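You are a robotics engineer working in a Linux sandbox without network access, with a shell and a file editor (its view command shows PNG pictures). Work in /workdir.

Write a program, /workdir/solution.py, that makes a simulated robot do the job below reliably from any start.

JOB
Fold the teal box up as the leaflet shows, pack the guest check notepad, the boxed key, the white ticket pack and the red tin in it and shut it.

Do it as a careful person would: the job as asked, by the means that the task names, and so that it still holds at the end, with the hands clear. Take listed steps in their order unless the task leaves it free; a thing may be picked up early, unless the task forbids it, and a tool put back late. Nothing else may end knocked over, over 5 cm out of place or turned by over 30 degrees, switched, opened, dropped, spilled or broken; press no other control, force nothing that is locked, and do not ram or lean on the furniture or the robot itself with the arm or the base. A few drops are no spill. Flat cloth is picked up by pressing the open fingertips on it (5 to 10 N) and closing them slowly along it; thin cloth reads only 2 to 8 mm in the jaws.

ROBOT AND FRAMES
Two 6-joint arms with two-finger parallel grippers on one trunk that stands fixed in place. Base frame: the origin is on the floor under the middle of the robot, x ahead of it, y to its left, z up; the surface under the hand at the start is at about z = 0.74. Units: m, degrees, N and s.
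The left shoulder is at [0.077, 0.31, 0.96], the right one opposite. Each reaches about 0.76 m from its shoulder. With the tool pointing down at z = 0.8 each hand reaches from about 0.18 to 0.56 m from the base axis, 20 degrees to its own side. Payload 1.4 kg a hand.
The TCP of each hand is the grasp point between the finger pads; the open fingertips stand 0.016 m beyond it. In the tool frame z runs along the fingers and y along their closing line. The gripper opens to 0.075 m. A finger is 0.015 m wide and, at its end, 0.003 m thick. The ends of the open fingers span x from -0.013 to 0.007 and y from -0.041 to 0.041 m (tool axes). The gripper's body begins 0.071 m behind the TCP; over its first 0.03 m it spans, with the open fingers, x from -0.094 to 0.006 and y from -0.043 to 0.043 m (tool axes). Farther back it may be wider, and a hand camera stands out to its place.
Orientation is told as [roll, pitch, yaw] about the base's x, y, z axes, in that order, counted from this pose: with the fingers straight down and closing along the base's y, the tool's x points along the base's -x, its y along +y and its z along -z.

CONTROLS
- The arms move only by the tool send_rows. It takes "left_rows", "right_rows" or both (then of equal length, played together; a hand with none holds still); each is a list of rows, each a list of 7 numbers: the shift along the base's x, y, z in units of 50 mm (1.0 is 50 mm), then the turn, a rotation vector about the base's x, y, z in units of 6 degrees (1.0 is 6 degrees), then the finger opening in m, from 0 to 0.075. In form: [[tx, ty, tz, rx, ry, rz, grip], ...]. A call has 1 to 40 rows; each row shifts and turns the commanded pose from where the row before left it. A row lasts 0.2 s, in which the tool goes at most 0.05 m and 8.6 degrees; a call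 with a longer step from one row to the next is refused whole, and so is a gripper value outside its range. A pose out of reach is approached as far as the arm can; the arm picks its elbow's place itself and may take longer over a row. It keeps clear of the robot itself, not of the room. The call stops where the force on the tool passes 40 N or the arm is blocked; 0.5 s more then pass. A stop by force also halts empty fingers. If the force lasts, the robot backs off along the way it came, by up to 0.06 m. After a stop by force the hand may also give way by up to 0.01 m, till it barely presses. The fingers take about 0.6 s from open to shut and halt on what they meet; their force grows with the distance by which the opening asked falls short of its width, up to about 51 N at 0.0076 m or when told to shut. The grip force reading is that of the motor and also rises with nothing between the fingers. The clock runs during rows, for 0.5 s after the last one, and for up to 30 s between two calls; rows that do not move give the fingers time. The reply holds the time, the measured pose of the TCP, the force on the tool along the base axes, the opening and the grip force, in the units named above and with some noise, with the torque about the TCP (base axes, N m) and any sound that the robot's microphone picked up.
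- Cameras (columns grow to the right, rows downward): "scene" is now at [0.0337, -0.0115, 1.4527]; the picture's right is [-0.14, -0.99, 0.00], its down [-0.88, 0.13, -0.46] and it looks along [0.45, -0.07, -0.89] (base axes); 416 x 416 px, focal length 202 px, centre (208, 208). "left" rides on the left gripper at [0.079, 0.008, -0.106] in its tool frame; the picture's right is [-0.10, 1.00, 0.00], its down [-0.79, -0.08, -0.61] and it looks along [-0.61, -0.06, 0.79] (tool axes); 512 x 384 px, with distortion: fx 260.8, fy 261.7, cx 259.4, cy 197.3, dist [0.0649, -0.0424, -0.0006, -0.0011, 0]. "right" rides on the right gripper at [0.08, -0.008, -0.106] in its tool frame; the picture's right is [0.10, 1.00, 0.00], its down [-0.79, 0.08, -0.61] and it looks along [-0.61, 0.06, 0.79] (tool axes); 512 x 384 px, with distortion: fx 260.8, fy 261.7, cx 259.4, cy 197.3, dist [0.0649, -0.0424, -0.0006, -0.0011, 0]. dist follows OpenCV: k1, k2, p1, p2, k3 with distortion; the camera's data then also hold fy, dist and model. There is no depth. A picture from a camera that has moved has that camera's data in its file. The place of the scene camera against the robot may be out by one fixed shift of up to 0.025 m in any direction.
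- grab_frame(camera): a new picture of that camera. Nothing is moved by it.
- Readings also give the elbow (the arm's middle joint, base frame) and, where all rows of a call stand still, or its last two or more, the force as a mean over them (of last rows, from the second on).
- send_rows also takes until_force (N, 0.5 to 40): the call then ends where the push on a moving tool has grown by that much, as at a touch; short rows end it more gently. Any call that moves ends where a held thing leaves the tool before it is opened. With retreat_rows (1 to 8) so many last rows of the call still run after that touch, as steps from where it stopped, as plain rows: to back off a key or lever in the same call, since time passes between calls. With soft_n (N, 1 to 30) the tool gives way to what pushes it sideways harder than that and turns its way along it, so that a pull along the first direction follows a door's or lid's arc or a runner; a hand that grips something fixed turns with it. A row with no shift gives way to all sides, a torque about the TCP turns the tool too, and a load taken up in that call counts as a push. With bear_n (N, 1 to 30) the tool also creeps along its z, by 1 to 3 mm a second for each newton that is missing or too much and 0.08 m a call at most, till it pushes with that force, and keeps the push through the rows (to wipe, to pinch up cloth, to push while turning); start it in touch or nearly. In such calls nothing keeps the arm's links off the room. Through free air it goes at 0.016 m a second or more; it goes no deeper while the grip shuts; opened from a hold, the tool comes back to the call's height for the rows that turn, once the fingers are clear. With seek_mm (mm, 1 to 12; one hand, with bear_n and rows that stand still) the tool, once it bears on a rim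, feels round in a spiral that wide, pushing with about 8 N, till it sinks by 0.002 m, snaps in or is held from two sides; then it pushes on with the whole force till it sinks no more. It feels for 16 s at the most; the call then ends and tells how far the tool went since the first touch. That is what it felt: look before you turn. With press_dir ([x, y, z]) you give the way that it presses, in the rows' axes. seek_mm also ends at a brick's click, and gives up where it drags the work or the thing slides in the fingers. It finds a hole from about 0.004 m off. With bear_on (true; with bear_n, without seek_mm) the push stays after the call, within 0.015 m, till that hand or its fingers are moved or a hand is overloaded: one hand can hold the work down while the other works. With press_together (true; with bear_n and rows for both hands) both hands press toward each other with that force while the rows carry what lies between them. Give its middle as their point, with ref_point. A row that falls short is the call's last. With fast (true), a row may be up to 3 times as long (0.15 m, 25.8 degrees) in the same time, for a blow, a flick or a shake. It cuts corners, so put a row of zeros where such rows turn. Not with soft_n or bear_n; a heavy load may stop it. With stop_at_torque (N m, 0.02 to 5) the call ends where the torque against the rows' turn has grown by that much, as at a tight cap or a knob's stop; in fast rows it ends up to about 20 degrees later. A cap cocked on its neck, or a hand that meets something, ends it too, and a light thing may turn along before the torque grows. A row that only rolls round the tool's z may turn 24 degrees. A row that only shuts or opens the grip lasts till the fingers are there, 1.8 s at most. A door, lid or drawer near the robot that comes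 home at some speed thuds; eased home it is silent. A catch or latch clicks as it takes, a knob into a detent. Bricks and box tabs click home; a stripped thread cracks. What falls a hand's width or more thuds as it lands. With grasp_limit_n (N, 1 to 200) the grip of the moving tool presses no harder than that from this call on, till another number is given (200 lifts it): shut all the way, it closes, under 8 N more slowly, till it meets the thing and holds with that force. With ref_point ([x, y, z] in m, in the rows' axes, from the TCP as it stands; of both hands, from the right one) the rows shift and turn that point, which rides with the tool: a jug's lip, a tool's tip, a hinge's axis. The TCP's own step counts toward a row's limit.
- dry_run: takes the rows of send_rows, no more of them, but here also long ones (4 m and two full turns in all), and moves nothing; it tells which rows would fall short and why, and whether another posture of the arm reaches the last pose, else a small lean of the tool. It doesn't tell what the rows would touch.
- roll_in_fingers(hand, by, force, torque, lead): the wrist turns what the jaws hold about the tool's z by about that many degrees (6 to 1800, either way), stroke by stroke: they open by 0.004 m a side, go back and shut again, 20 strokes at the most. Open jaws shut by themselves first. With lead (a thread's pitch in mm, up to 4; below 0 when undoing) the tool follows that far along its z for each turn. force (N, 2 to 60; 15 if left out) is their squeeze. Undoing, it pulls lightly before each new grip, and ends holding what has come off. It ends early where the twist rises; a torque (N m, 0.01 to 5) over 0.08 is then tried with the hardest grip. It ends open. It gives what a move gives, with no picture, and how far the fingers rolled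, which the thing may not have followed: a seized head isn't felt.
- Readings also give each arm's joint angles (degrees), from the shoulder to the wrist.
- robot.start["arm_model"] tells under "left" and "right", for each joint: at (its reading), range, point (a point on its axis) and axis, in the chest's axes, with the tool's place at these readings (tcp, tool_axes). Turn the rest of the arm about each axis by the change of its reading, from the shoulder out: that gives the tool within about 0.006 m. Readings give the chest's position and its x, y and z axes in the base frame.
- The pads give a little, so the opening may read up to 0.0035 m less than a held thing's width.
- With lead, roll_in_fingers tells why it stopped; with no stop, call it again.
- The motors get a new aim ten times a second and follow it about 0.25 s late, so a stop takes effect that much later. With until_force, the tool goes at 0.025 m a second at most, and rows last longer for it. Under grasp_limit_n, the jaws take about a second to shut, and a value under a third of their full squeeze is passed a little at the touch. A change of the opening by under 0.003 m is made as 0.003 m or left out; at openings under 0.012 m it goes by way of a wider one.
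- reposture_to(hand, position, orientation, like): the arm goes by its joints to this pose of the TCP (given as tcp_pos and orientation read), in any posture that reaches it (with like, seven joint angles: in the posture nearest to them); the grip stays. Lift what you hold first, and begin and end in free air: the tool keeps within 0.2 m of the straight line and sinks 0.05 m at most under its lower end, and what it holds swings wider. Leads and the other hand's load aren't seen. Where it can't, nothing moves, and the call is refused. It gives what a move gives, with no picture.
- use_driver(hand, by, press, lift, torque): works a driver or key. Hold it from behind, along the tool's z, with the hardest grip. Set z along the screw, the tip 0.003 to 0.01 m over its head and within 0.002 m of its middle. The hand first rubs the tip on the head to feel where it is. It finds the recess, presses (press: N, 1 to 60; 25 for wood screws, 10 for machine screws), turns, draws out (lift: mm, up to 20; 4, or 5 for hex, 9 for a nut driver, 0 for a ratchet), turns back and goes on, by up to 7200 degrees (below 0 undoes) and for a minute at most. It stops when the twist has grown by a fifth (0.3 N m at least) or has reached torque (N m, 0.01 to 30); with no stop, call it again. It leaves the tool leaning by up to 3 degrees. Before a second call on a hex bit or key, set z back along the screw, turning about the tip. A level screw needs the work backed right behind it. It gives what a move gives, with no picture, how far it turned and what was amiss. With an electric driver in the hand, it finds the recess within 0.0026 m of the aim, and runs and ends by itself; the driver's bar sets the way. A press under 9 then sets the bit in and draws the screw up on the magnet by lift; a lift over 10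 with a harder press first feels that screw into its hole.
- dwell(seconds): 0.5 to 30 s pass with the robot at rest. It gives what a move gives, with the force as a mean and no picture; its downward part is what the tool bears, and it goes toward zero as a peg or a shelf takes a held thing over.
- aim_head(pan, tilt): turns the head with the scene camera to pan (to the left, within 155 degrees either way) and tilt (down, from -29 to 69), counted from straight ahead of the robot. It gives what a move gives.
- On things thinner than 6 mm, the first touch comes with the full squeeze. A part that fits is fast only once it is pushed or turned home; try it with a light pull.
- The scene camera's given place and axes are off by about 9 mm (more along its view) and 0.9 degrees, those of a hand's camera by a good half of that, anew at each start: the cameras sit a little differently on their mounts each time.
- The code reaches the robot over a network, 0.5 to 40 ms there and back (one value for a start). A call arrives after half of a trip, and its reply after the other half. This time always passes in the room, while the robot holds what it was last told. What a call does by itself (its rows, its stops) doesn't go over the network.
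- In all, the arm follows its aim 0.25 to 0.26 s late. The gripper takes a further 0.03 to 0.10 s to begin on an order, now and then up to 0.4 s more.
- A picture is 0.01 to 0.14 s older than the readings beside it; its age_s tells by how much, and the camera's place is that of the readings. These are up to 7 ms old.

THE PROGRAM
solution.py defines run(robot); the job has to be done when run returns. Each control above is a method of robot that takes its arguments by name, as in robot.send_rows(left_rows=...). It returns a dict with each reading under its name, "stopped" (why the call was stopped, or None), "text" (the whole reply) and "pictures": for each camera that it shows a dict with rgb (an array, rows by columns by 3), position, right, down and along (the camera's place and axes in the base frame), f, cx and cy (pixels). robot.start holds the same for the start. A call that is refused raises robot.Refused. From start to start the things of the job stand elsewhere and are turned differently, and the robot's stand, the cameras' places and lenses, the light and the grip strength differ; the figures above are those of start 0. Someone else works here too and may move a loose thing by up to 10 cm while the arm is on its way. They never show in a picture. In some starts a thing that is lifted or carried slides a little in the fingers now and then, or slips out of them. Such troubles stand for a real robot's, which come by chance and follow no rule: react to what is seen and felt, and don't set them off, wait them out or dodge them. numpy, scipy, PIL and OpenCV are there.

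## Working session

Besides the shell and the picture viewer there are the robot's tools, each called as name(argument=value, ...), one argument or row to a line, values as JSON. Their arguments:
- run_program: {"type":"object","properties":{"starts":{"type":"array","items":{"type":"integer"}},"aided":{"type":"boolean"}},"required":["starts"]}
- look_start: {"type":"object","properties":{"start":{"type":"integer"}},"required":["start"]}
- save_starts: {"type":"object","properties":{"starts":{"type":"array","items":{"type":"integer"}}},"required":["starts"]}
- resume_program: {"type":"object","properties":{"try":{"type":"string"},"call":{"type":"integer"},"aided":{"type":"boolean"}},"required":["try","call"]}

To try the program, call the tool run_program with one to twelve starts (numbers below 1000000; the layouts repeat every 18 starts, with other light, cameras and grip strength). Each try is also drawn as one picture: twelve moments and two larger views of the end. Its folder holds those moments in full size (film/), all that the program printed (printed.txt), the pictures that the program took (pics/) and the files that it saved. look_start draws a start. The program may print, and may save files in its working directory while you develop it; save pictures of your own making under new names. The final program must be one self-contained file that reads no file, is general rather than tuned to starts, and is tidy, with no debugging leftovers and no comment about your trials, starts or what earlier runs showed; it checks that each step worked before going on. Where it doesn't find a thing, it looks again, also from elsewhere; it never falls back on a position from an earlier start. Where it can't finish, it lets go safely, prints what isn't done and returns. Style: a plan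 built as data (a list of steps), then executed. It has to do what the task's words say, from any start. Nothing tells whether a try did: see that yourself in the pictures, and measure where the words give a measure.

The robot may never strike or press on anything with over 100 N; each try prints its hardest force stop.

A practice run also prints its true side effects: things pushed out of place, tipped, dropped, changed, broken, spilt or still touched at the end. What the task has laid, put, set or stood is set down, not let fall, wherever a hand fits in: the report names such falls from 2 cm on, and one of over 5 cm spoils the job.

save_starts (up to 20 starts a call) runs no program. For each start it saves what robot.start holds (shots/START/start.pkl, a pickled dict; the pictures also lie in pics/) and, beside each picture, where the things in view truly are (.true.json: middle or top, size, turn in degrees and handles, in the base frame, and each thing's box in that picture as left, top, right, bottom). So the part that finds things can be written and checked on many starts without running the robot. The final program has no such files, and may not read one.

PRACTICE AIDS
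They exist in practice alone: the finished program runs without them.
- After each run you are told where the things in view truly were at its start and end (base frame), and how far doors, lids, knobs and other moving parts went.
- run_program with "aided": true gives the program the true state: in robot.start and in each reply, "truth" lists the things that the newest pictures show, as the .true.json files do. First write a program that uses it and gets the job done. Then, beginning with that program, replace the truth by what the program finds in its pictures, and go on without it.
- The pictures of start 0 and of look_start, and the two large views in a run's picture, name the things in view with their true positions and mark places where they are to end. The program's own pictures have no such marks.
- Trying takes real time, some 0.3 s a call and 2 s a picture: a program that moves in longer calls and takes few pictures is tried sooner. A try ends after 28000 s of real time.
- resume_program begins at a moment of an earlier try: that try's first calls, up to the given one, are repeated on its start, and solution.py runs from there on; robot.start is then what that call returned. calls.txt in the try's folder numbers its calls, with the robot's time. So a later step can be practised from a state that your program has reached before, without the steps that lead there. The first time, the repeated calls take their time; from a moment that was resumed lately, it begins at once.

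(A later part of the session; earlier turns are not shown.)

```bash
cd /workdir && cat src/fit.py src/table.py src/calib.py
```

```text
def _rim():
    """Points along the outlines of the panels: panel, place, outward normal, and whether it is a crease."""
    rows = []
    for k, (name, (_, _, _, outline)) in enumerate(PANELS.items()):
        for a, b in zip(outline, np.roll(outline, -1, 0)):
            count = int(np.linalg.norm(b - a) / .005)
            normal = unit([b[1] - a[1], a[0] - b[0]])
            normal *= np.sign(np.dot(a - outline.mean(0), normal))
            for p in a + np.outer((np.arange(count) + .5) / max(count, 1), b - a):
                beyond = [n for n in NAMES if depth_inside(PANELS[n][3], p + normal * .0005) > 0]
                if not beyond or beyond[0] == PANELS[name][0]:
                    rows.append((k, [*p, 0], [*normal, 0], bool(beyond)))
    return [np.array(column) for column in zip(*rows)]


RIM_PANEL, RIM_POINT, RIM_NORMAL, RIM_CREASE = _rim()
RIM_MOVED = np.array([[n in carried_by(name) for n in NAMES[1:]] for name in NAMES])[RIM_PANEL]


def rim_points(box, names=NAMES, above=-1.0):
    """Where the rims of these panels are, as far as they are higher over the table than that."""
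    F = np.array([box.frames[n] for n in NAMES])[RIM_PANEL]
    P = np.einsum('nij,nj->ni', F[:, :3, :3], RIM_POINT) + F[:, :3, 3]
    return P[np.isin(RIM_PANEL, [NAMES.index(n) for n in names]) & (P[:, 2] > TABLE + above)]


def rim_in_view(view, box):
    """The rim points that the picture should show: number, place, pixel, outward direction in the picture."""
    F = np.array([box.frames[n] for n in NAMES])[RIM_PANEL]
    eye, up = view.T[:3, 3], F[:, :3, 2]
    face = np.sign(((eye - F[:, :3, 3]) * up).sum(1))[:, None]
    P = np.einsum('nij,nj->ni', F[:, :3, :3], RIM_POINT) + F[:, :3, 3] + up * (1 + face) * CARD / 2
    N = np.einsum('nij,nj->ni', F[:, :3, :3], RIM_NORMAL)
    uv = view.project(P)
    level = np.array([0] + [abs(box.angles[n]) < 12 for n in NAMES[1:]], bool)[RIM_PANEL]
    k = np.flatnonzero((sample(view.free, uv[None])[0] > 0) & (~RIM_CREASE | (level & (face[:, 0] > 0))))
    k = k[~box.hides(eye, P[k])]
    P, N, up, face, uv = P[k], N[k], up[k], face[k], uv[k]
    along = view.project(P + .001 * np.cross(N, up)) - uv
    out = np.column_stack([-along[:, 1], along[:, 0]]) / (np.linalg.norm(along, axis=1)[:, None] + 1e-9)
    cut_shows = ((eye - P) * N).sum(1)[:, None] > 0
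    out *= np.sign(((view.project(P + .001 * (N - .5 * cut_shows * face * up)) - uv) * out).sum(1))[:, None]
    return k, P, uv, out


def profiles(image, uv, out, steps):
    """The picture along short lines across an edge, averaged a little along it."""
    S = uv[:, None] + out[:, None] * steps[:, None]
    along = np.column_stack([-out[:, 1], out[:, 0]])[:, None]
    return np.mean([sample(image, S + k * along).astype(np.float32) for k in (-1.2, 0, 1.2)], 0)


def peaks(response, steps, reach):
    """For each line the offset of its best peak near the middle, and the peak's height."""
    inner = response[:, 1:-1]
    is_peak = (inner >= response[:, :-2]) & (inner >= response[:, 2:]) & (abs(steps[1:-1]) <= reach)
    j = (np.minimum(inner, 4) * is_peak * np.exp(-(steps[1:-1] / reach) ** 2)).argmax(1) + 1
    n = np.arange(len(j))
    a, b, c = response[n, j - 1], response[n, j], response[n, j + 1]
    return steps[j] + .5 * np.clip(.5 * (a - c) / (a - 2 * b + c - 1e-9), -.5, .5), b * is_peak[n, j - 1]


def rim_offsets(view, k, uv, out, reach):
    """By how many pixels the picture's edges lie outside the model's, and which were found."""
    steps = np.arange(-reach - 4, reach + 4.1, .5)
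    teal, light, free = (profiles(image, uv, out, steps) for image in (view.teal, view.light, view.free))
    cut = -ndimage.gaussian_filter1d(teal, 2, order=1) / .012 * (ndimage.maximum_filter1d(teal, 11) > .22)
    crease = ndimage.gaussian_filter1d(light, 2.5, order=2) / .0012 * (ndimage.minimum_filter1d(teal, 13) > .15)
    response = np.where(RIM_CREASE[k, None], crease * (reach <= 5), cut) * (ndimage.minimum_filter1d(free, 7) > .9)
    offset, height = peaks(response, steps, reach)
    return offset, height > 1


def twist(x):
    return frame(Rot.from_rotvec(x[3:6]).as_matrix(), x[:3])


def untwist(T):
    return np.r_[T[:3, 3], Rot.from_matrix(T[:3, :3]).as_rotvec()]


def rim_slopes(view, box, k, P, uv, out):
    """How the rim points move across their edges with the box's pose and with each crease."""
    G = np.stack([((view.project(P + 1e-4 * e) - uv) * out).sum(1) / 1e-4 for e in np.eye(3)], 1)
    R = box.T[:3, :3]
    bends = [(np.cross(box.frames[n][:3, :3] @ PANELS[n][2], P - apply(box.frames[n], PANELS[n][1])) * G).sum(1) for n in NAMES[1:]]
    return np.hstack([G @ R, np.cross(P - box.T[:3, 3], G) @ R, np.column_stack(bends) * RIM_MOVED[k]])


def fit_box(views, start, pose_sigma, angle_sigma, reaches):
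    """Draws the model onto the edges in the pictures. Gives it, the share of its rim that was met, and the information."""
    sigma = np.r_[pose_sigma[:3], np.radians(pose_sigma[3:]), np.radians([angle_sigma.get(n, .01) for n in NAMES[1:]])]
    x, box, share, info = np.zeros(len(sigma)), start, 0.0, np.zeros((len(sigma),) * 2)
    for reach in reaches:
        slopes, offsets, expected = [], [], 0
        for view in views:
            k, P, uv, out = rim_in_view(view, box)
            if len(k) > 3:
                offset, found = rim_offsets(view, k, uv, out, reach)
                slopes.append(rim_slopes(view, box, k, P, uv, out)[found])
                offsets.append(offset[found])
                expected += np.sum(~RIM_CREASE[k] | found)
        if not slopes:
            return start, 0.0, 0 * info
        J, r, step = np.vstack(slopes), np.concatenate(offsets), 0 * x
        for scale in np.maximum(reach * np.array([.5, .3, .2, .15]), .5):
            weight = 1 / (scale ** 2 + (r - J @ step) ** 2) ** 2 * scale ** 2 / 4
            info = J.T @ (J * weight[:, None])
            step = np.linalg.solve(info + np.diag(sigma ** -2), J.T @ (weight * r) - x / sigma ** 2)
        x += step
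        box = Box(start.T @ twist(x), {n: start.angles[n] + d for n, d in zip(NAMES[1:], np.degrees(x[6:]))})
        share = np.sum(abs(r - J @ step) < 1.2) / max(expected, 40)
    return box, share, info


def place_by_outline(view, box, turns, span, cell=0.004):
    """Lays the box's outline over the teal patch in the picture, as both fall on the table."""
    n, m = int((span + .42) / cell), int(.42 / cell)
    middle, eye = np.array([*box.T[:2, 3], TABLE + CARD]), view.T[:3, 3]
    steps = np.arange(-n, n + 1) * cell
    uv = view.project(grid(frame(None, middle), steps, steps))
    votes = np.clip((sample(view.teal, uv) - .2) * 10, -1, 1) * sample(view.free, uv)
    best = (-np.inf, box)
    for turn in turns:
        turned = box.at(about(EZ, middle, turn) @ box.T)
        shape = np.zeros((2 * m + 1,) * 2, np.uint8)
        for name in NAMES:
            P = turned.corners(name) - eye
            P = eye + P * (middle[2] - eye[2]) / np.minimum(P[:, 2:], -.02) - middle
            cv2.fillConvexPoly(shape, np.round((P[:, 1::-1] / cell + m) * 8).astype(np.int32), 1, shift=3)
        match = cv2.matchTemplate(votes.astype(np.float32), shape.astype(np.float32), cv2.TM_CCORR)
        i, j = np.unravel_index(match.argmax(), match.shape)
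        score = match[i, j] * cell ** 2
        if score > best[0]:
            best = (score, box.at(shifted(turned.T, np.array([i + m - n, j + m - n, 0]) * cell)))
    return best[1], best[0]


THICK = .016
NOTEPAD, KEY, TICKETS, TIN = 'guest check notepad', 'boxed key', 'white ticket pack', 'red tin'
SIZES = {NOTEPAD: (.108, .054), KEY: (.146, .038), TICKETS: (.064, .032), TIN: (.04, .04)}

# Colours as (brightness, red, blue) against the table's mat, on a log scale: the least and the most of each.
LOOKS = {NOTEPAD: [((-.5, -.24, .16), (.7, -.07, .32)), ((.3, -.2, .1), (.7, -.03, .3))],
         KEY: [((-1.2, .08, -.12), (-.25, .2, .05)), ((-1.0, .1, -.4), (-.1, .22, -.1))],
         TICKETS: [((.05, .05, .01), (.7, .17, .11)), ((-.2, .12, .01), (.4, .28, .1))],
         TIN: [((-.9, .33, -.7), (.1, .95, .02))],
         'mat': [((-1.1, -.03, -.03), (.25, .025, .03))],
         'card': [((-1.5, -1.3, -.1), (.5, -.35, .2))],
         'wood': [((0, .14, -.4), (.6, .26, -.1))],
         'grey': [((-.3, -.03, .09), (.5, .04, .16)), ((-2.5, -.05, -.05), (-1.2, .05, .15))]}


def tones(rgb, mat):
    c = np.log((rgb + 8) / (mat + 8))
    return np.stack([c.mean(-1), c[..., 0] - c[..., 1], c[..., 2] - c[..., 1]], -1)


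def unlike(tone, kind):
    """How far colours lie outside those of a kind of thing."""
    return np.min([np.linalg.norm((tone - np.clip(tone, *ends)) / (.15, .035, .04), axis=-1) for ends in LOOKS[kind]], 0)


def mat_colour(views, box):
    """The commonest colour round the far part of the flat box."""
    P = grid(box.T, np.arange(-.22, .22, .008), np.arange(-.25, .38, .008)).reshape(-1, 3)
    depth = np.max([depth_inside(PANELS[n][3], apply(inv(box.T), P)[:, :2]) for n in NAMES], 0)
    P = P[None, (depth < -.015) & (depth > -.06) & (P[:, 0] > box.T[0, 3] - .04)]
    colours = np.vstack([sample(v.smooth, uv)[(sample(v.free, uv) > 0) & (sample(v.teal, uv) < .15)] for v in views for uv in [v.project(P)]])
    tone = tones(colours, 0) / (.3, .04, .04)
    alike = np.linalg.norm(tone[::10, None] - tone, axis=2) < 1
    return np.median(colours[alike[alike.sum(1).argmax()]], 0)


def footprint(name, T, margin=0.0):
    length, width = np.array(SIZES[name]) / 2 + margin
    return apply(T, [(-length, -width, 0), (length, -width, 0), (length, width, 0), (-length, width, 0)])


def find_thing(view, mat, name, middle, span, cell, allowed=None):
    """The place, at the height of the middle and within a span of it, that looks most like a thing, and how much so."""
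    length, width = SIZES[name]
    reach = int((np.hypot(length, width) / 2 + .016) / cell)
    steps = np.arange(-int(span / cell) - reach, int(span / cell) + reach + 1) * cell
    P = grid(frame(None, middle + THICK * EZ), steps, steps)
    uv = view.project(P)
    blur = .003 / cell * (view.camera in HANDS)
    tone, free = tones(ndimage.gaussian_filter(sample(view.smooth, uv), (blur, blur, 0)), mat), sample(view.free, uv)
    far = {kind: unlike(tone, kind) for kind in LOOKS}
    votes = np.clip(np.min([far[kind] for kind in LOOKS if kind != name], 0) - 1.5 * far[name], -1, 1) * free
    ground = np.clip(2 - np.minimum(far['mat'], far['card']), 0, 1) * free - np.maximum(votes, 0)
    P = P[reach:-reach, reach:-reach] - THICK * EZ
    barred = 0 if allowed is None else 9 * ~allowed(P)
    near = np.arange(-reach, reach + 1) * cell
    best = (-np.inf, None)
    for yaw in (0,) if name == TIN else range(0, 180, 3):
        x, y, _ = np.moveaxis(abs(grid(frame(rot(EZ, -yaw)), near, near)), -1, 0)
        outside = np.hypot(x, y) - width / 2 if name == TIN else np.maximum(x - length / 2, y - width / 2)
        face, ring = np.clip(.5 - outside / cell, 0, 1), (outside > .004) & (outside < .014)
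        match = sum(cv2.matchTemplate(image.astype(np.float32), (mask / mask.sum()).astype(np.float32), cv2.TM_CCORR)
                    for image, mask in ((votes, face), (ground * .7, ring))) - barred
        i, j = np.unravel_index(match.argmax(), match.shape)
        if match[i, j] > best[0]:
            best = (match[i, j], frame(rot(EZ, yaw), P[i, j]))
    return best[::-1]


class Table:
    """The table top as one picture from above shows it: its edges, and what stands on it and has to be kept clear of."""
    CELL, CORNER, SHAPE = .005, np.array([0, -.95, TABLE]), (200, 310)

    def __init__(self, view, mat, box):
        self.cells = grid(frame(None, self.CORNER), *(np.arange(n) * self.CELL for n in self.SHAPE))
        uv = view.project(self.cells)
        tone = tones(sample(view.smooth, uv), mat)
        even = np.linalg.norm([ndimage.gaussian_gradient_magnitude(tone[..., k], .7) / most for k, most in enumerate((.05, .025, .025))], axis=0) < 1
        labels, _ = ndimage.label(ndimage.binary_opening(even & (unlike(tone, 'mat') < 1) & (sample(view.free, uv) > 0), np.ones((3, 3))))
        self.blank = self.distance([box.corners(n) for n in NAMES])
        self.bare = np.isin(labels, labels[(self.blank < .03) & (labels > 0)])
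        self.front = np.percentile(self.cells[self.bare, 0], .3) - .015
        self.left = np.percentile(self.cells[self.bare, 1], 99.7) + .015
        self.mark_obstacles({})

    def distance(self, outlines):
        mask = np.ones(self.SHAPE, np.uint8)
        for outline in outlines:
            cv2.fillConvexPoly(mask, np.round((outline - self.CORNER)[:, 1::-1] / self.CELL).astype(np.int32), 0)
        return ndimage.distance_transform_edt(mask) * self.CELL

    def read(self, field, points):
        i, j = np.moveaxis(np.clip((points - self.CORNER)[..., :2] / self.CELL + .5, 0, np.subtract(self.SHAPE, 1)).astype(int), -1, 0)
        return field[i, j]

    def inset(self, points):
        """How far points lie inside the near and the left edge."""
        return np.minimum(points[..., 0] - self.front, self.left - points[..., 1])

    def mark_obstacles(self, things):
        """All that is neither mat nor part of the job is in the way: low at the front of the table, tall at its back."""
        ours = (self.blank < .015) | (self.distance([footprint(name, T) for name, T in things.items()]) < .025 if things else False)
        taken = ndimage.binary_opening(~ndimage.binary_dilation(self.bare) & ~ours & (self.inset(self.cells) > .025), np.ones((5, 5)))
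        tall = taken & (self.cells[..., 0] > self.front + .33)
        self.clutter = ndimage.binary_opening(taken, np.ones((18, 18)))
        self.low, self.tall = ((ndimage.distance_transform_edt(~mask) - 1) * self.CELL for mask in (taken, tall))

    def clearance(self, points):
        """How far points keep from the obstacles. The tall ones lean back a little."""
        height = points[..., 2] - TABLE
        return np.minimum(np.maximum(self.read(self.low, points), height - .05),
                          np.maximum(self.read(self.tall, points - .15 * height[..., None] * EX), height - .28))


# Leans of the hand (outward, sideways, about itself) from which it looks at the flat box to learn its own errors.
SURVEY = {'right': [(0, 0, 0), (-22, 0, -85), (10, 35, -30), (-25, -30, 25), (28, -20, 70), (0, 10, 100), (-12, -40, -50)],
          'left': [(0, 0, 0), (-15, 10, 60), (25, 30, 20), (5, -30, -25), (35, -10, -45), (10, 0, -85), (-10, 20, -20)]}
HEAD_POSES = [(-10, 60), (-25, 54), (8, 54)]


def leaning(hand, point, outward, sideways, spin):
    """Tool axes for a hand near a point, counted from the plane of its arm."""
    pan = np.degrees(np.arctan2(point[1] - .3 * SIDE[hand], point[0] - .06))
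    return rot(EZ, pan) @ rot(EY, -outward) @ rot(EX, sideways) @ rot(EZ, spin) @ DOWN


def survey_pose(rig, hand, box, lean, lens):
    """A pose with that lean from which the hand's camera sees much of the box's outline, widely spread."""
    rim = apply(box.T, RIM_POINT[~RIM_CREASE])
    mount = inv(lens.tool) @ lens.told
    options = []
    for point in block(np.arange(.24, .56, .04), np.arange(-.5, .25, .05), (TABLE + .13, TABLE + .19)):
        T = frame(leaning(hand, point, *lean), point)
        if joint_room(hand, T) > 8 and rig.table.clearance(apply(T, HAND_OUTLINE)).min() > .055:
            P = apply(inv(T @ mount), rim)
            uv = lens.pixels(P)
            seen = sample(lens.free, uv[None])[0] > 0
            if seen.sum() > 30:
                options.append((np.sum(seen / np.linalg.norm(P, axis=1)) * np.linalg.det(np.cov(uv[seen].T)) ** .5, T))
    return max(options, key=lambda option: option[0])[1] if options else None


def finger_ends(hand):
    """The points of the open fingers that the hand's camera sees as their ends."""
    return block((.0035,), np.array([-1, 1]) * (OPEN / 2 + .0021) - .001 * SIDE[hand], (.014,))


def finger_pixels(views):
    """The ends of what stays dark in all of a hand's pictures."""
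    view, pixels = views[0], []
    light = np.percentile([v.smooth[..., 1] for v in views], 60, axis=0)
    for u, v in np.round(view.pixels(apply(inv(view.told) @ view.tool, finger_ends(view.camera)))).astype(int):
        patch = cv2.resize(light[v - 35:v + 35, u - 30:u + 30], None, fx=4, fy=4, interpolation=cv2.INTER_CUBIC)
        labels, _ = ndimage.label(patch < np.mean(np.percentile(patch, (3, 60))))
        rows, columns = np.nonzero(labels == np.bincount(labels[-1], minlength=2)[1:].argmax() + 1)
        end = rows < rows.min() + 20
        pixels.append([u - 30 + (columns[end].mean() - 1.5) / 4, v - 35 + (rows[end].mean() - 1.5) / 4])
    return np.array(pixels)


def sighting(view, box, turns, span):
    """The flat box as one picture has it: its pose in the camera's axes and a weight, or None."""
    rough, _ = place_by_outline(view, box, turns, span)
    reaches = (6, 4, 3, 3, 2, 2) if view.camera == 'scene' else (20, 14, 10, 7, 5, 4, 3, 3)
    found, share, info = fit_box([view], rough, (.03, .03, .03, 4, 4, 5), {}, reaches)
    if share < .55:
        return None
    unexplained = np.diag(np.r_[[.001] * 3, [.0035] * 3] ** 2)
    spread = np.linalg.inv(info[:6, :6] + np.eye(6)) + unexplained
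    return view, inv(view.T) @ found.T, np.linalg.cholesky(np.linalg.inv(spread)).T


def solve_calibration(rig, sightings, fingers, box):
    """Sets the joint offsets and camera mounts that make all sightings agree, and gives the box's place."""
    sigma = np.r_[[1.2, 1.2, 1.2, 3, 3, 3] * 2, [.005, .005, .007, .007, .007, .007] * 2,
                  [.02, .02, .02, .012, .012, .012], .2, .2, 30, .002]
    start = level(*box.T[:2, 3], yaw_of(box.T))

    def adopt(u):
        p = u * sigma
        rig.offsets = {'left': p[:6], 'right': p[6:12]}
        rig.mounts = {'left': twist(p[12:18]), 'right': twist(p[18:24]), 'scene': twist(p[24:30])}
        return start @ frame(rot(EZ, p[32]), [p[30], p[31], p[33]])

    def misfit(u):
        T = adopt(u)
        errors = [W @ untwist(inv(rig.camera_pose(view) @ seen) @ T) for view, seen, W in sightings]
        errors += [(view.pixels(apply(inv(view.told @ rig.mounts[view.camera]) @ view.tool, finger_ends(view.camera))) - uv).ravel()
                   for view, uv in fingers]
        return np.concatenate([e / (1 + e @ e / 40) ** .25 for e in errors] + [u])

    return box.at(adopt(least_squares(misfit, np.zeros(len(sigma)), ftol=1e-4).x))


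def find_blank(rig):
    for pan, tilt in HEAD_POSES:
        rig.aim_head(pan, tilt)
        seen = sighting(rig.look('scene'), Box(level(.42, -.15, 0)), range(0, 360, 4), .35)
        if seen is not None:
            return seen
    raise Failed('the flat box was not found')


def calibrate(rig):
    """Uses the flat box as the target that shows the errors of the arms and cameras. Gives the box and the pictures."""
    rig.forget_calibration()
    rig.travel({h: rig.park_pose(h) for h in HANDS}, grip=dict.fromkeys(HANDS, OPEN))
    view, place, _ = first = find_blank(rig)
    box = Box(view.T @ place)
    rig.table = Table(view, mat_colour([view], box), box)
    sightings, fingers = [first], []
    for hand in ('right', 'left'):
        views = [rig.look(hand)]
        for lean in SURVEY[hand]:
            T = survey_pose(rig, hand, box, lean, views[0])
            if T is not None:
                rig.travel({hand: T}, rest=2)
                views.append(rig.look(hand))
                seen = sighting(views[-1], box, range(-12, 13, 3), .06)
                if seen is not None:
                    sightings.append(seen)
                    box = solve_calibration(rig, sightings, fingers, box)
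        fingers.append((views[0], finger_pixels(views)))
        rig.park(hand)
    last = find_blank(rig)
    drift = untwist(inv(view.told @ place) @ last[0].told @ last[1])
    if np.hypot(*drift[:2]) > .006 or abs(drift[5]) > .025:
        raise Failed('the box moved while it was being measured')
    box = solve_calibration(rig, sightings + [last], fingers, box)
    views = {camera: [view for view, _, _ in sightings + [last] if view.camera == camera] for camera in (*HANDS, 'scene')}
    if min(len(views[hand]) for hand in HANDS) < 3:
        raise Failed('a hand camera did not make out the box')
    for view in sum(views.values(), []):
        view.T = rig.camera_pose(view)
    return box, views
```

```bash
cd /workdir && cat src/dev.py src/e_a.py
```

```text
import pickle, time, traceback, sys, copy, base64
LOG, TRUE, STATE = [], {}, dict(step=0, shift=None, grip={})
OUT = open('dev.txt', 'w')
np.set_printoptions(precision=3, suppress=True, linewidth=200)
TN = {'front': 'front wall', 'top': 'wall top', 'inner': 'inner wall', 'back': 'back wall', 'lid': 'lid', 'flap': 'lid flap'}
for _n, _w in (('-', 'left'), ('+', 'right')):
    TN.update({'side' + _n: _w + ' side', 'wing' + _n: _w + ' lid wing', 'front ear' + _n: _w + ' front ear', 'back ear' + _n: _w + ' back ear'})
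_call = Rig.call
LOOKING = True
JOB = None


def say(*a):
    print(f'#{len(LOG)}', *a, file=OUT, flush=True)


def snapshot():
    job = JOB
    if LOG and job:
        rig = job.rig
        LOG[-1]['after'] = dict(offsets=dict(rig.offsets), mounts=dict(rig.mounts), aim=copy.deepcopy(rig.aim), grip={**rig.grip, **STATE['grip']}, true=dict(TRUE),
                                box=job.box and (job.box.T, dict(job.box.angles)), doubts=job.doubts, mats=job.mats, things=dict(job.things),
                                table=rig.table and dict(vars(rig.table)), head=rig.head, step=STATE['step'], shift=STATE['shift'])


def restore(job, a):
    rig = job.rig
    rig.offsets, rig.mounts, rig.aim, rig.grip, rig.head = a['offsets'], a['mounts'], dict(a['aim']), dict(a['grip']), a['head']
    job.box, job.doubts, job.mats, job.things = a['box'] and Box(*a['box']), a['doubts'], a['mats'], dict(a['things'])
    if a['table']:
        rig.table = Table.__new__(Table)
        vars(rig.table).update(a['table'])
        rig.table.cells = grid(frame(None, Table.CORNER), *(np.arange(n) * Table.CELL for n in Table.SHAPE))
    TRUE.update(a['true'])
    STATE.update(step=a['step'], shift=a['shift'])


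def _logged(self, control, **kw):
    snapshot()
    try:
        r = _call(self, control, **kw)
    except Failed as e:
        say('  !! refused', str(e)[:250])
        raise
    for h in HANDS:
        if h + '_rows' in kw and control == 'send_rows':
            STATE['grip'][h] = kw[h + '_rows'][-1][6]
    rec = {k: v for k, v in r.items() if k not in ('pictures', 'truth', 'arm_model')}
    if control == 'grab_frame':
        for t in r.get('truth') or []:
            TRUE[t['name']] = t
        rec.update(pictures={kw['camera']: r['pictures'][kw['camera']]}, true=dict(TRUE))
    f, stack = sys._getframe(1), []
    while f and len(stack) < 8:
        stack.append(f.f_code.co_name)
        f = f.f_back
    rec.update(control=control, args=kw, offsets=dict(self.offsets), mounts=dict(self.mounts), stack=stack)
    LOG.append(rec)
    if control == 'send_rows' and (r['stopped'] or 'out of reach' in r['text']):
        say('  ! stop', [s for s in stack if s not in ('send', 'move', 'right')][:3], (r['stopped'] or '')[:110], [l[:150] for l in r['text'].split('\n') if 'reach' in l or 'meet' in l])
    if r.get('heard'):
        say('  heard', r['heard'])
    return r


Rig.call = _logged


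def true_box():
    b = TRUE.get('teal box')
    return b and Box(frame(rot(EZ, b['yaw']), [*b['centre'][:2], TABLE]), {n: TRUE.get('teal box ' + t, {}).get('now', 0.0) for n, t in TN.items()})


def true_thing(name):
    t = TRUE.get(name)
    return t and frame(rot(EZ, t['yaw'] + 90 * (t['size'][1] > t['size'][0])), [*t['centre'][:2], t['centre'][2] - THICK / 2])


def where(T):
    return f'({T[0, 3]:.3f},{T[1, 3]:.3f},{yaw_of(T):.0f})'


def told(job, way):
    how = way.how.how if isinstance(way.how, Way) else way.how[0] if isinstance(way.how, tuple) else way.how
    text = f'{how.name} along {how.along:.3f} slant {how.slant} flip {how.flip}' if isinstance(how, Stance) else how if np.isscalar(how) else ''
    return f'{way.hand} {text} cost {way.cost:.1f} room {min(way.room, 99):.0f}'


def note(kind, job, *a):
    if kind == 'observe':
        cameras, fits, best = a
        box, t, text = fits[best][0], true_box(), ''
        if t:
            STATE['shift'] = box.T @ inv(t.T) if STATE['shift'] is None else STATE['shift']
            e = untwist(inv(STATE['shift'] @ t.T) @ box.T) * [1000, 1000, 1000, 57.3, 57.3, 57.3]
            text = f'err {e[[0, 1, 5]].round().astype(int)} '
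        loose = set().union(*job.doubts)
        text += ' '.join(f'{n}:{job.box.angles[n]:.0f}>{box.angles[n]:.0f}' + (f'/{t.angles[n]:.0f}' if t else '') for n in box.angles
                         if n in loose or abs((t or box).angles[n] - job.box.angles[n]) > 7)
        say('  see', *cameras, where(box.T), 'shares', [round(float(s), 2) for _, s in fits], text)
    elif kind == 'choose':
        say(' choose', a[0], a[1] and f'{told(job, a[1])} merit {job.merit(a[1])[0]:.1f}')
    elif kind == 'slide':
        say(' slide', told(job, a[0]), where(job.box.T), '->', where(a[1]))
    elif kind == 'arrange':
        now, worths, gains, places = a
        say(' arrange', sys._getframe(2).f_code.co_name, where(job.box.T), f'worth {now[0]:.1f} best {worths.max():.1f}', where(places[gains.argmax()]), f'gain {gains.max():.1f}')
    elif kind == 'spot':
        name, view, finds = a
        t = true_thing(name)
        if t is not None and STATE['shift'] is None and true_box():
            STATE['shift'] = job.box.T @ inv(true_box().T)
        say('  spot', name, view.camera, *(f'{where(T)} {s:.2f}' for T, s in finds), '' if t is None or STATE['shift'] is None else f'true {where(STATE["shift"] @ t)} z {t[2, 3]:.3f}')
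    elif kind == 'carry':
        say(' carry', a[0], told(job, a[2]), f'merit {a[1]:.1f}', where(job.things[a[0]]), '->', where(a[3]))
    elif kind == 'failed':
        say('FAILED', a[0])
        print('failed', len(LOG), a[0])
    else:
        say(' ', kind, *a)


def trace(job, s, tag, look=False):
    rig = job.rig
    g = rig.gap('right')
    tips = np.r_[s.tip(rig, -g / 2), s.tip(rig, g / 2)] * 1000
    F = s.K[:3, :3].T @ rig.force('right')
    text = f"   {s.name} {tag} {tips.round().astype(int)} lean {s.lean(rig):.1f} gap {g * 1000:.1f} {rig.reply['right_grip_force']} F {F.round().astype(int)} {rig.torque('right') @ s.K[:3, 1]:.2f} "
    if look and LOOKING and TRUE:
        rig.call('grab_frame', camera='right')
        t = true_box()
        text += ' '.join(f'{n}:{a:.0f}' for n, a in t.angles.items() if abs(a - job.box.angles[n]) > 4) + ' ' + where(t.T if STATE['shift'] is None else STATE['shift'] @ t.T)
    say(text)


def steps(job, first=None, last=None):
    for k in range(STATE['step'] if first is None else first, len(PLAN) if last is None else last + 1):
        what, step, arguments = PLAN[k]
        STATE['step'] = k
        say(f'STEP {k} {what}', f"t={job.rig.reply['clock']:.0f}")
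        carry_out(job, step, arguments)
    print('done', len(LOG))


def main(job):
    steps(job)


def run(robot):
    global JOB
    job = JOB = Job(robot)
    if RESUME:
        import zlib
        r = pickle.loads(zlib.decompress(base64.b64decode(RESUME)))
        restore(job, r)
        LOG.extend({'control': 'none', 'text': ''} for _ in range(r['n']))
    try:
        main(job)
    except Failed as e:
        print('STOPPED in step', STATE['step'], e)
        say('STOPPED', e)
    except Exception:
        print(traceback.format_exc(limit=-3))
        say(traceback.format_exc())
    finally:
        snapshot()
        say('END', f"t={job.rig.reply['clock']:.0f}", job.rig.reply.get('stops so far'))
        pickle.dump(LOG, open('log.pkl', 'wb'))


def plant(job, s, x, wide, force, side):
    """Sets the inner fingertip down at a place and presses. The card goes along with whatever the fingertip does after that."""
    rig, aim = job.rig, x
    for _ in range(3):
        job.right([s.pose(-1.5, (aim, .012), -wide / 2)], wide)
        job.right([s.pose(-1.5, (aim, .003), -wide / 2)], step=.006, rest=1)
        landed = s.tip(rig, -wide / 2)[0]
        if abs(landed - x) < .003:
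            break
        aim -= .8 * (landed - x)
    job.right([s.pressing(f, -1.5, (aim, CARD / 2), -wide / 2, (0, s.flip * side, TIP)) for f in (3, force)], step=.025, rest=1)
    return aim, landed


def pry2(job, s, most, variant):
    rig = job.rig
    inside = min(.015, OPEN - s.length - .006)
    wide = min(OPEN, s.length + inside + .008)
    aim, landed = plant(job, s, -inside, wide, 20, -wide / 4)
    trace(job, s, f'planted {landed * 1000:.0f}')
    job.right(gap=0, grasp_limit_n=10, rest=3)
    trace(job, s, 'closed')
    gap = rig.gap('right')
    place = (s.tip(rig, -gap / 2)[0], CARD / 2)
    if variant == 0:
        stages = ((13, [-1]), (12, range(2, 19, 4)), (11, range(22, most + 1, 4)))
    elif variant == 1:
        stages = ((13, [-1, 6, 13, 20, 27, most]),)
    else:
        stages = ((13, [-1, 3, 6]), (12, [9, 12]), (13, [15, 18]), (12, [21, 24]), (13, [27, most]))
    text = ''
    for limit, leans in stages:
        job.right([s.pressing((-3 * (variant == 2), -22), lean, place, -gap / 2) for lean in leans], grasp_limit_n=limit, turn=8.4)
        text += f" | {s.lean(rig):.0f} {s.tip(rig, -rig.gap('right') / 2)[0] * 1000:.0f} {rig.gap('right') * 1000:.1f} {rig.reply['right_grip_force']:.0f}"
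    trace(job, s, f'V{variant}' + text, True)
    easing = [s.pressing(force, share * most, place, -OPEN / 2) for force, share in ((10, .8), (5, .6), (2, .4), (0, .2))]
    job.right(easing + [s.pose(0, (-inside, z), -OPEN / 2) for z in (.01, .06)], OPEN, rest=1)


def main(job):
    job.box, views = calibrate(job.rig)
    job.mats = {camera: mat_colour(views[camera], job.box) for camera in views}
    job.rig.table = Table(views['scene'][-1], job.mats['scene'], job.box)
    job.rig.table.clearance = lambda P: np.ones(P.shape[:-1])
    k = int(abs(job.box.T[0, 3]) * 100)
    for name in ('inner', 'flap', 'wing+', 'wing-', 'side+', 'side-'):
        way = max(panel_ways(job.box, name, 30), key=lambda w: job.merit(w)[0] - 100 * (off_trunk('right', w.poses[0]) < 40))
        if job.merit(way)[0] < -5 or off_trunk('right', way.poses[0]) < 40:
            continue
        s, k = way.how, k + 1
        try:
            for n in range(2):
                hover(job, s)
                pry2(job, s, 30, k % 3)
                job.rig.call('grab_frame', camera='right')
                a = true_box().angles
                say(f'RESULT {name} V{k % 3} pry{n} slant {s.slant} set {a[name]:.0f}', f"top {a['top']:.0f}" if name == 'inner' else '')
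                job.expect({name: a[name]})
            hover(job, s)
            job.expect({name: 16})
            say('RESULT climb', name, climb(job, s))
            job.right([s.pose(0, (.01, .07))], .04, rest=2)
            job.rig.call('grab_frame', camera='right')
            job.expect({name: true_box().angles[name]})
        except Failed as e:
            say('FAILED', e)
```

```bash
cd /workdir && cat tmp/ed.py tmp/d.sh tmp/lib2.py tmp/show.py && sed -n 1,80p tmp/lib.py && ls runs | tail -30 && nproc
```

```text
def sub(f,a,b,n=1):
    p='/workdir/src/'+f; s=open(p).read(); assert s.count(a)>=1,(f,a); assert n==0 or s.count(a)==n,(f,a,s.count(a)); open(p,'w').write(s.replace(a,b))
def between(f,a,b,new):
    """replace from the start of a up to the start of b"""
    p='/workdir/src/'+f; s=open(p).read(); i=s.index(a); j=s.index(b,i+1) if b else len(s); open(p,'w').write(s[:i]+new+s[j:])
#!/bin/bash
# d.sh RUN [FROM [TO]] : the dev log, shortened
awk -v a=${2:-0} -v b=${3:-99999} '{n=substr($1,2)+0; if (substr($1,1,1)!="#" || (n>=a && n<=b)) print}' $(ls -d /workdir/runs/$1 2>/dev/null || ls -d /workdir/runs/$1* | head -1)/dev.txt | cut -c1-${W:-200} | grep -v "^#[0-9]* *\(side\|inner\|front\|wing\|flap\)[-+]* \(press\|pinch\)"
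import sys,os; sys.path.insert(0,'/workdir/tmp')
from lib import *
import numpy as np
os.chdir('/tmp'); G=load(*CORE,'dev.py'); os.chdir('/workdir'); globals().update(G)
g=G['Job'].__init__.__globals__; g['OUT']=sys.stdout
def job_at(run,n,L=None):
    r=(L or log(run))[n-1]
    class R:
        start=r;Refused=KeyError
        def grab_frame(s,camera): return r
    job=Job(R()); restore(job,r['after']); return job
def worth_map(job,*needs,yaws=range(-30,61,15)):
    origin=inv(job.box.T); needs=[[w for w in n if w.room>0] for n in needs]
    xs=np.arange(.28,.56,.02); ys=np.arange(-.46,-.15,.04)
    print('     '+' | '.join(f'yaw {y:<4d}'.ljust(3*len(ys)-1) for y in yaws))
    for x in xs[::-1]:
        row=[]
        for yaw in yaws:
            P=np.array([level(x,y,yaw) for y in ys]); m=np.min([np.max([job.merit(w,P@origin) for w in n],0) for n in needs],0)
            row.append(' '.join(' .' if v<-50 else f'{max(v,-9):2.0f}' for v in m))
        print(f'{x:.2f} '+' | '.join(row))
import sys; sys.path.insert(0,'tmp')
from lib import *
import cv2,numpy as np
L=log(sys.argv[1]); sc=float(sys.argv[2]); ims=[]
for a in sys.argv[3:]:
    r=L[int(a)-1]; im=np.ascontiguousarray(list(r['pictures'].values())[0]['rgb'])
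    im=cv2.resize(im,None,fx=sc,fy=sc,interpolation=cv2.INTER_AREA if sc<1 else cv2.INTER_CUBIC); cv2.putText(im,a,(3,14),0,.5,(255,0,255),2); ims.append(im)
sheet(ims,min(len(ims),max(1,int(1560//(512*sc)))))
import sys,pickle,glob,os
CORE=open('/workdir/src/ORDER').read().split()
def load(*files):
    src=''.join(open('/workdir/src/'+f).read() for f in files)
    g={}; open('/tmp/_cat.py','w').write(src); exec(compile(src,'/tmp/_cat.py','exec'),g); return {k:v for k,v in g.items() if not k.startswith('__')}
def log(run):
    return pickle.load(open((glob.glob(f'/workdir/runs/{run}/log.pkl') or glob.glob(f'/workdir/runs/{run}*/log.pkl'))[0],'rb'))
def replay(G,r,cal=None):
    """a Rig standing at a log record"""
    class R:
        start=r;Refused=KeyError
        def grab_frame(s,camera): return r
    rig=G['Rig'](R());c=cal or r
    rig.offsets=dict(c['offsets']);rig.mounts=dict(c['mounts'])
    return rig
def view_of(G,r,cal=None):
    return replay(G,r,cal).look(r['args']['camera'])
TN = {'front': 'front wall', 'top': 'wall top', 'inner': 'inner wall', 'back': 'back wall', 'lid': 'lid', 'flap': 'lid flap'}
for _n, _w in (('-', 'left'), ('+', 'right')):
    TN.update({'side' + _n: _w + ' side', 'wing' + _n: _w + ' lid wing', 'front ear' + _n: _w + ' front ear', 'back ear' + _n: _w + ' back ear'})
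def tbox(G,r):
    T=r['true'];b=T['teal box']
    return G['Box'](G['frame'](G['rot'](G['EZ'],b['yaw']),[*b['centre'][:2],.74]),{n:T.get('teal box '+t,{}).get('now',0.) for n,t in TN.items()})
def draw(G,v,box,sc=1.0,label=''):
    import cv2,numpy as np
    im=cv2.resize(v.rgb,None,fx=sc,fy=sc,interpolation=cv2.INTER_CUBIC)
    k,P,uv,out=G['rim_in_view'](v,box)
    if len(k):
        o,f=G['rim_offsets'](v,k,uv,out,3)
        for p,a,b in zip(uv,o,f): cv2.circle(im,tuple(int(x) for x in((p+.5)*sc-.5)*4),int(4*max(sc*.7,1)),(255,255,0) if b and abs(a)<1.2 else (255,0,0),-1,shift=2)
    cv2.putText(im,label,(3,14),0,.5,(255,0,255),2)
    return im
def sheet(ims,cols,out='/workdir/tmp/a.png'):
    import cv2,numpy as np
    H=max(i.shape[0] for i in ims);W=max(i.shape[1] for i in ims)
    ims=[cv2.copyMakeBorder(i,0,H-i.shape[0],0,W-i.shape[1],0) for i in ims]
    while len(ims)%cols: ims.append(ims[0]*0)
    cv2.imwrite(out,np.vstack([np.hstack(ims[i:i+cols]) for i in range(0,len(ims),cols)])[...,::-1])
def job_at(G,run,n):
    """Job and Rig as they stood after call n of a run"""
    r=log(run)[n-1]; a=r['after']; rig=replay(G,r,a); rig.aim=a['aim']; job=G['Job'](rig)
    vars(job).update({k:G['Box'](*v[1:]) if isinstance(v,tuple) and len(v)==3 and isinstance(v[0],str) else v for k,v in a['job'].items()})
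    return job
047_start0
048_start0
049_start0
050_start0
051_start0
052_start0
053_start0
054_start0
055_start0
056_start0
057_start0
058_start0
059_start0
060_start1
060_start12
060_start3
060_start5
060_start8
060_start9
061_start0
062_start0
062_start18
063_start3
064_start1
065_start0
065_start10
065_start11
065_start14
065_start3
065_start4
2
```

```bash
cd /workdir && for r in 065_start0 065_start4; do W=200 tmp/d.sh $r | grep -v 'see\|choose' | head -42; done
```

```text
#42    inner planted -14 [-13   1  62   0] lean -0.9 gap 75.0 0.0 F [ 0  0 20] 0.10 
#43    inner closed [-8  1 59  0] lean -1.0 gap 67.0 6.2 F [ 0  0 20] 0.20 
#47    inner V0 | -1 -8 66.7 13 | 16 -11 65.4 8 | 29 -10 62.0 7 [-10   2  44  31] lean 28.6 gap 62.0 7.3 F [ 0 -2 23] 0.57 top:14 inner:23 (0.447,-0.300,-3)
#49 RESULT inner V0 pry0 slant 0 set 4 top 1
#55    inner planted -15 [-14   1  61   0] lean -0.9 gap 75.0 0.0 F [-1  0 20] -0.06 
#56    inner closed [-11   1  58   0] lean -1.0 gap 69.1 6.5 F [ 0 -1 21] 0.14 
#60    inner V0 | -1 -11 68.8 13 | 17 -13 66.3 9 | 29 -11 61.1 7 [-11   2  43  31] lean 28.6 gap 61.1 7.3 F [ 1 -1 20] 0.45 top:13 inner:29 (0.446,-0.302,-3)
#62 RESULT inner V0 pry1 slant 0 set 9 top 1
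#72    inner climbed [-7 45 -6 45] lean -2.2 gap 1.2 51.1 F [ 0  2 11] 0.16 inner:82 (0.448,-0.292,-2)
#72 RESULT climb inner True
#80    flap planted -15 [-15   4  56   3] lean -0.6 gap 70.7 0.0 F [-1 -1 20] -0.12 
#81    flap closed [-10   4  52   3] lean -0.7 gap 62.3 6.6 F [-1  1 20] 0.11 
#83    flap V1 | 29 -10 46.2 0 [-10   5  30  27] lean 28.8 gap 46.2 0.1 F [ 0 -1 15] 0.32 flap:5 (0.448,-0.274,-2)
#85 RESULT flap V1 pry0 slant -15 set 5 
#91    flap planted -14 [-15   4  57   4] lean -0.6 gap 71.9 0.1 F [-2  0 19] -0.20 
#92    flap closed [-9  4 51  3] lean -0.7 gap 59.8 7.3 F [-1  0 20] 0.10 
#94    flap V1 | 29 -8 50.5 0 [-8  6 36 30] lean 29.2 gap 50.5 0.4 F [-1 -1 15] 0.38 flap:35 (0.448,-0.272,-2)
#96 RESULT flap V1 pry1 slant -15 set 15 
#106    flap climbed [-2 39 -1 39] lean -0.5 gap 0.9 51.0 F [0 0 9] 0.08 flap:88 (0.446,-0.273,-3)
#106 RESULT climb flap True
#114    wing- planted -16 [-13   4  58   3] lean -0.7 gap 71.0 0.1 F [ 1  2 21] -0.03 
#115    wing- closed [-8  3 53  3] lean -0.8 gap 61.7 7.9 F [ 1  1 20] 0.26 
#121    wing- V2 | 5 -11 61.4 14 | 11 -12 60.8 12 | 16 -13 60.1 8 | 22 -13 58.9 10 | 28 -13 57.0 8 [-13   5  37  32] lean 28.4 gap 57.0 8.0 F [ 2  1 24] 0.43 wing-:40 (0.442,-0.288,-2)
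#123 RESULT wing- V2 pry0 slant -30 set 15 
#129    wing- planted -17 [-14   3  58   2] lean -0.9 gap 71.6 0.0 F [-3  2 20] -0.46 
#130   ! stop ['pry2', 'main', 'run'] stopped in row 1 (right hand): the force on the tool passed its limit at 40 N (the readings are from after the []
#131    wing- closed [-16   8  50   6] lean -1.5 gap 66.3 0.0 F [ 1  1 -1] -0.03 
#137    wing- V2 | 6 -12 58.0 12 | 12 -13 57.3 8 | 18 -12 54.6 10 | 24 -12 52.7 9 | 30 -7 46.2 8 [-7  6 33 29] lean 29.9 gap 46.2 7.9 F [ 1  0 21] 0.22 wing-:51 (0.441,-0.288,-2)
#139 RESULT wing- V2 pry1 slant -30 set 24 
#149    wing- climbed [ 0 31  1 31] lean -0.6 gap 1.2 38.2 F [0 0 5] 0.14 wing-:89 (0.441,-0.285,-3)
#149 RESULT climb wing- True
#157    side+ planted -13 [-14   1  61   0] lean -1.3 gap 75.0 0.0 F [ 4 -1 20] 0.71 
#158    side+ closed [-10   1  55  -1] lean -1.5 gap 64.8 9.3 F [-2  1 20] 0.18 
#160   ! stop ['pry2', 'main', 'run'] stopped in row 5 (right hand): the force on the tool passed its limit at 40 N (the readings are from after the []
#163    side+ V0 | -1 -9 64.8 9 | 18 -4 59.5 0 | 29 -4 34.7 0 [-4  2 27 19] lean 28.5 gap 34.7 0.1 F [-2  1 10] 0.03  (0.451,-0.289,-4)
#165 RESULT side+ V0 pry0 slant 0 set 4 
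#171    side+ planted -13 [-14   1  60   0] lean -1.4 gap 74.4 0.0 F [-2  0 20] -0.57 
#172    side+ closed [-10   1  55   0] lean -1.5 gap 65.4 9.3 F [-1  0 20] 0.23 
#176    side+ V0 | -1 -10 65.4 10 | 17 -6 45.9 0 | 27 2 0.0 0 [2 3 2 3] lean 26.7 gap 0.0 0.0 F [-1  0  7] -0.06  (0.458,-0.291,-4)
#178 RESULT side+ V0 pry1 slant 0 set 5 
#188    side+ climbed [-19   7 -19   7] lean -4.2 gap 0.0 36.0 F [-2  0  0] -0.03 side+:2 (0.390,-0.265,-12)
#188 RESULT climb side+ False
#42    inner planted -16 [-13  -1  61  -2] lean -0.7 gap 74.7 0.1 F [-1  2 19] 0.15 
#43    inner closed [-11  -1  58  -2] lean -0.8 gap 69.2 8.0 F [ 0  0 17] 0.20 
#47    inner V0 | -1 -10 69.2 8 | 17 -10 63.6 7 | 28 -3 35.5 0 [-3  0 29 17] lean 28.0 gap 35.5 0.0 F [-1  1 16] 0.14  (0.381,-0.254,-18)
#49 RESULT inner V0 pry0 slant 0 set 3 top 1
#55    inner planted -16 [-14  -1  61  -2] lean -0.8 gap 74.7 0.0 F [-1  1 17] 0.07 
#56    inner closed [-11  -1  58  -2] lean -0.8 gap 68.8 7.4 F [ 1  0 17] 0.24 
#60    inner V0 | -1 -9 66.6 14 | 18 -5 56.6 7 | 30 -2 51.4 7 [-2  0 43 26] lean 29.8 gap 51.4 6.8 F [ 2  0 16] 0.26 top:9 inner:29 (0.381,-0.253,-18)
#62 RESULT inner V0 pry1 slant 0 set 8 top -0
#72    inner climbed [-8 45 -6 45] lean -1.7 gap 1.1 55.3 F [-1  0 10] 0.13 top:5 inner:82 (0.386,-0.241,-17)
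#72 RESULT climb inner True
#80    flap planted -14 [-15   1  56   0] lean -0.6 gap 70.7 0.0 F [ 0  0 19] 0.07 
#81    flap closed [-6  1 51  1] lean -0.5 gap 57.0 10.8 F [ 2 -1 19] 0.62 
#83    flap V1 | 28 1 13.7 0 [ 1  4 13 11] lean 27.6 gap 13.7 0.1 F [-2  0 10] 0.07 flap:6 (0.384,-0.227,-18)
#85 RESULT flap V1 pry0 slant -15 set 6 
#95    flap planted -58 [-57  15  13  -1] lean -12.8 gap 71.8 0.1 F [ 0 -4 25] -0.84 
#96    flap closed [0 0 0 0] lean -9.0 gap 0.0 42.5 F [ 3 -4 22] -0.07 
#98    flap V1 | 27 -9 0.0 42 [-9  1 -9  1] lean 27.5 gap 0.0 42.4 F [-4  4 17] 0.12 flap:0 (0.372,-0.244,-16)
#100 RESULT flap V1 pry1 slant -15 set 5 
#110    flap climbed [-13   8 -13   8] lean -3.4 gap 0.0 41.9 F [ 2 -1  0] -0.04 flap:5 (0.373,-0.283,-15)
#110 RESULT climb flap False
#118    wing+ planted -16 [-16   2  55   0] lean -1.2 gap 71.0 0.1 F [ 2  1 15] 0.59 
#119    wing+ closed [-9  2 48  0] lean -1.7 gap 57.0 6.4 F [ 0  0 14] 0.32 
#125    wing+ V2 | 6 -3 45.9 1 | 12 -2 44.0 8 | 17 -0 28.9 0 | 22 5 0.0 0 | 28 4 0.0 0 [4 5 4 5] lean 27.5 gap 0.0 0.0 F [1 1 7] 0.01  (0.377,-0.283,-17)
#127 RESULT wing+ V2 pry0 slant 30 set 2 
#133    wing+ planted -14 [-15   2  57   0] lean -1.4 gap 71.8 0.1 F [-3 -1 13] 0.50 
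#134    wing+ closed [-10   2  48   0] lean -1.6 gap 58.1 5.8 F [ 0  1 14] 0.41 
#140    wing+ V2 | 6 -4 47.7 9 | 12 -1 42.5 9 | 18 -1 42.5 9 | 24 -2 42.5 9 | 30 -0 39.2 8 [ 0  8 34 27] lean 30.1 gap 39.2 7.5 F [3 2 6] 0.22 wing+:36 (0.373,-0.284,-15)
#142 RESULT wing+ V2 pry1 slant 30 set 12 
#152    wing+ climbed [-2 40 -1 40] lean -1.1 gap 0.7 54.8 F [ 0  0 10] 0.18 wing+:88 (0.370,-0.282,-16)
#152 RESULT climb wing+ True
#160    wing- planted -16 [-11   1  60   1] lean -0.2 gap 70.7 0.0 F [-2  0 18] -0.23 
#161    wing- closed [-4  1 56  1] lean -0.3 gap 59.6 6.2 F [ 1  0 19] 0.05 
#165    wing- V0 | -0 2 55.1 10 | 17 -2 52.9 8 | 27 0 32.9 0 [ 0  2 29 17] lean 27.1 gap 32.9 0.0 F [-2 -1 17] 0.09 wing-:8 (0.360,-0.282,-14)
#167 RESULT wing- V0 pry0 slant -15 set 8 
#173    wing- planted -15 [-10   1  61   1] lean -0.1 gap 71.8 0.0 F [-1  0 18] -0.25 
#174    wing- closed [ 0  1 56  1] lean -0.2 gap 55.9 7.6 F [ 0  0 18] 0.18 
#178    wing- V0 | -0 6 52.5 7 | 17 3 48.8 7 | 28 4 44.4 11 [ 4  2 43 23] lean 28.4 gap 44.4 11.2 F [ 1  0 20] 0.31 wing-:37 (0.358,-0.282,-14)
#180 RESULT wing- V0 pry1 slant -15 set 14 
#190    wing- climbed [-1 37  0 37] lean -0.6 gap 1.1 55.3 F [0 0 7] 0.03 wing-:89 (0.361,-0.278,-14)
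#190 RESULT climb wing- True
#198    side+ planted -12 [-15  -2  60  -3] lean -1.3 gap 74.7 0.0 F [ 2  1 18] 0.68 
#199    side+ closed [-13  -2  55  -4] lean -1.5 gap 68.1 6.4 F [-1  1 17] 0.37 
```

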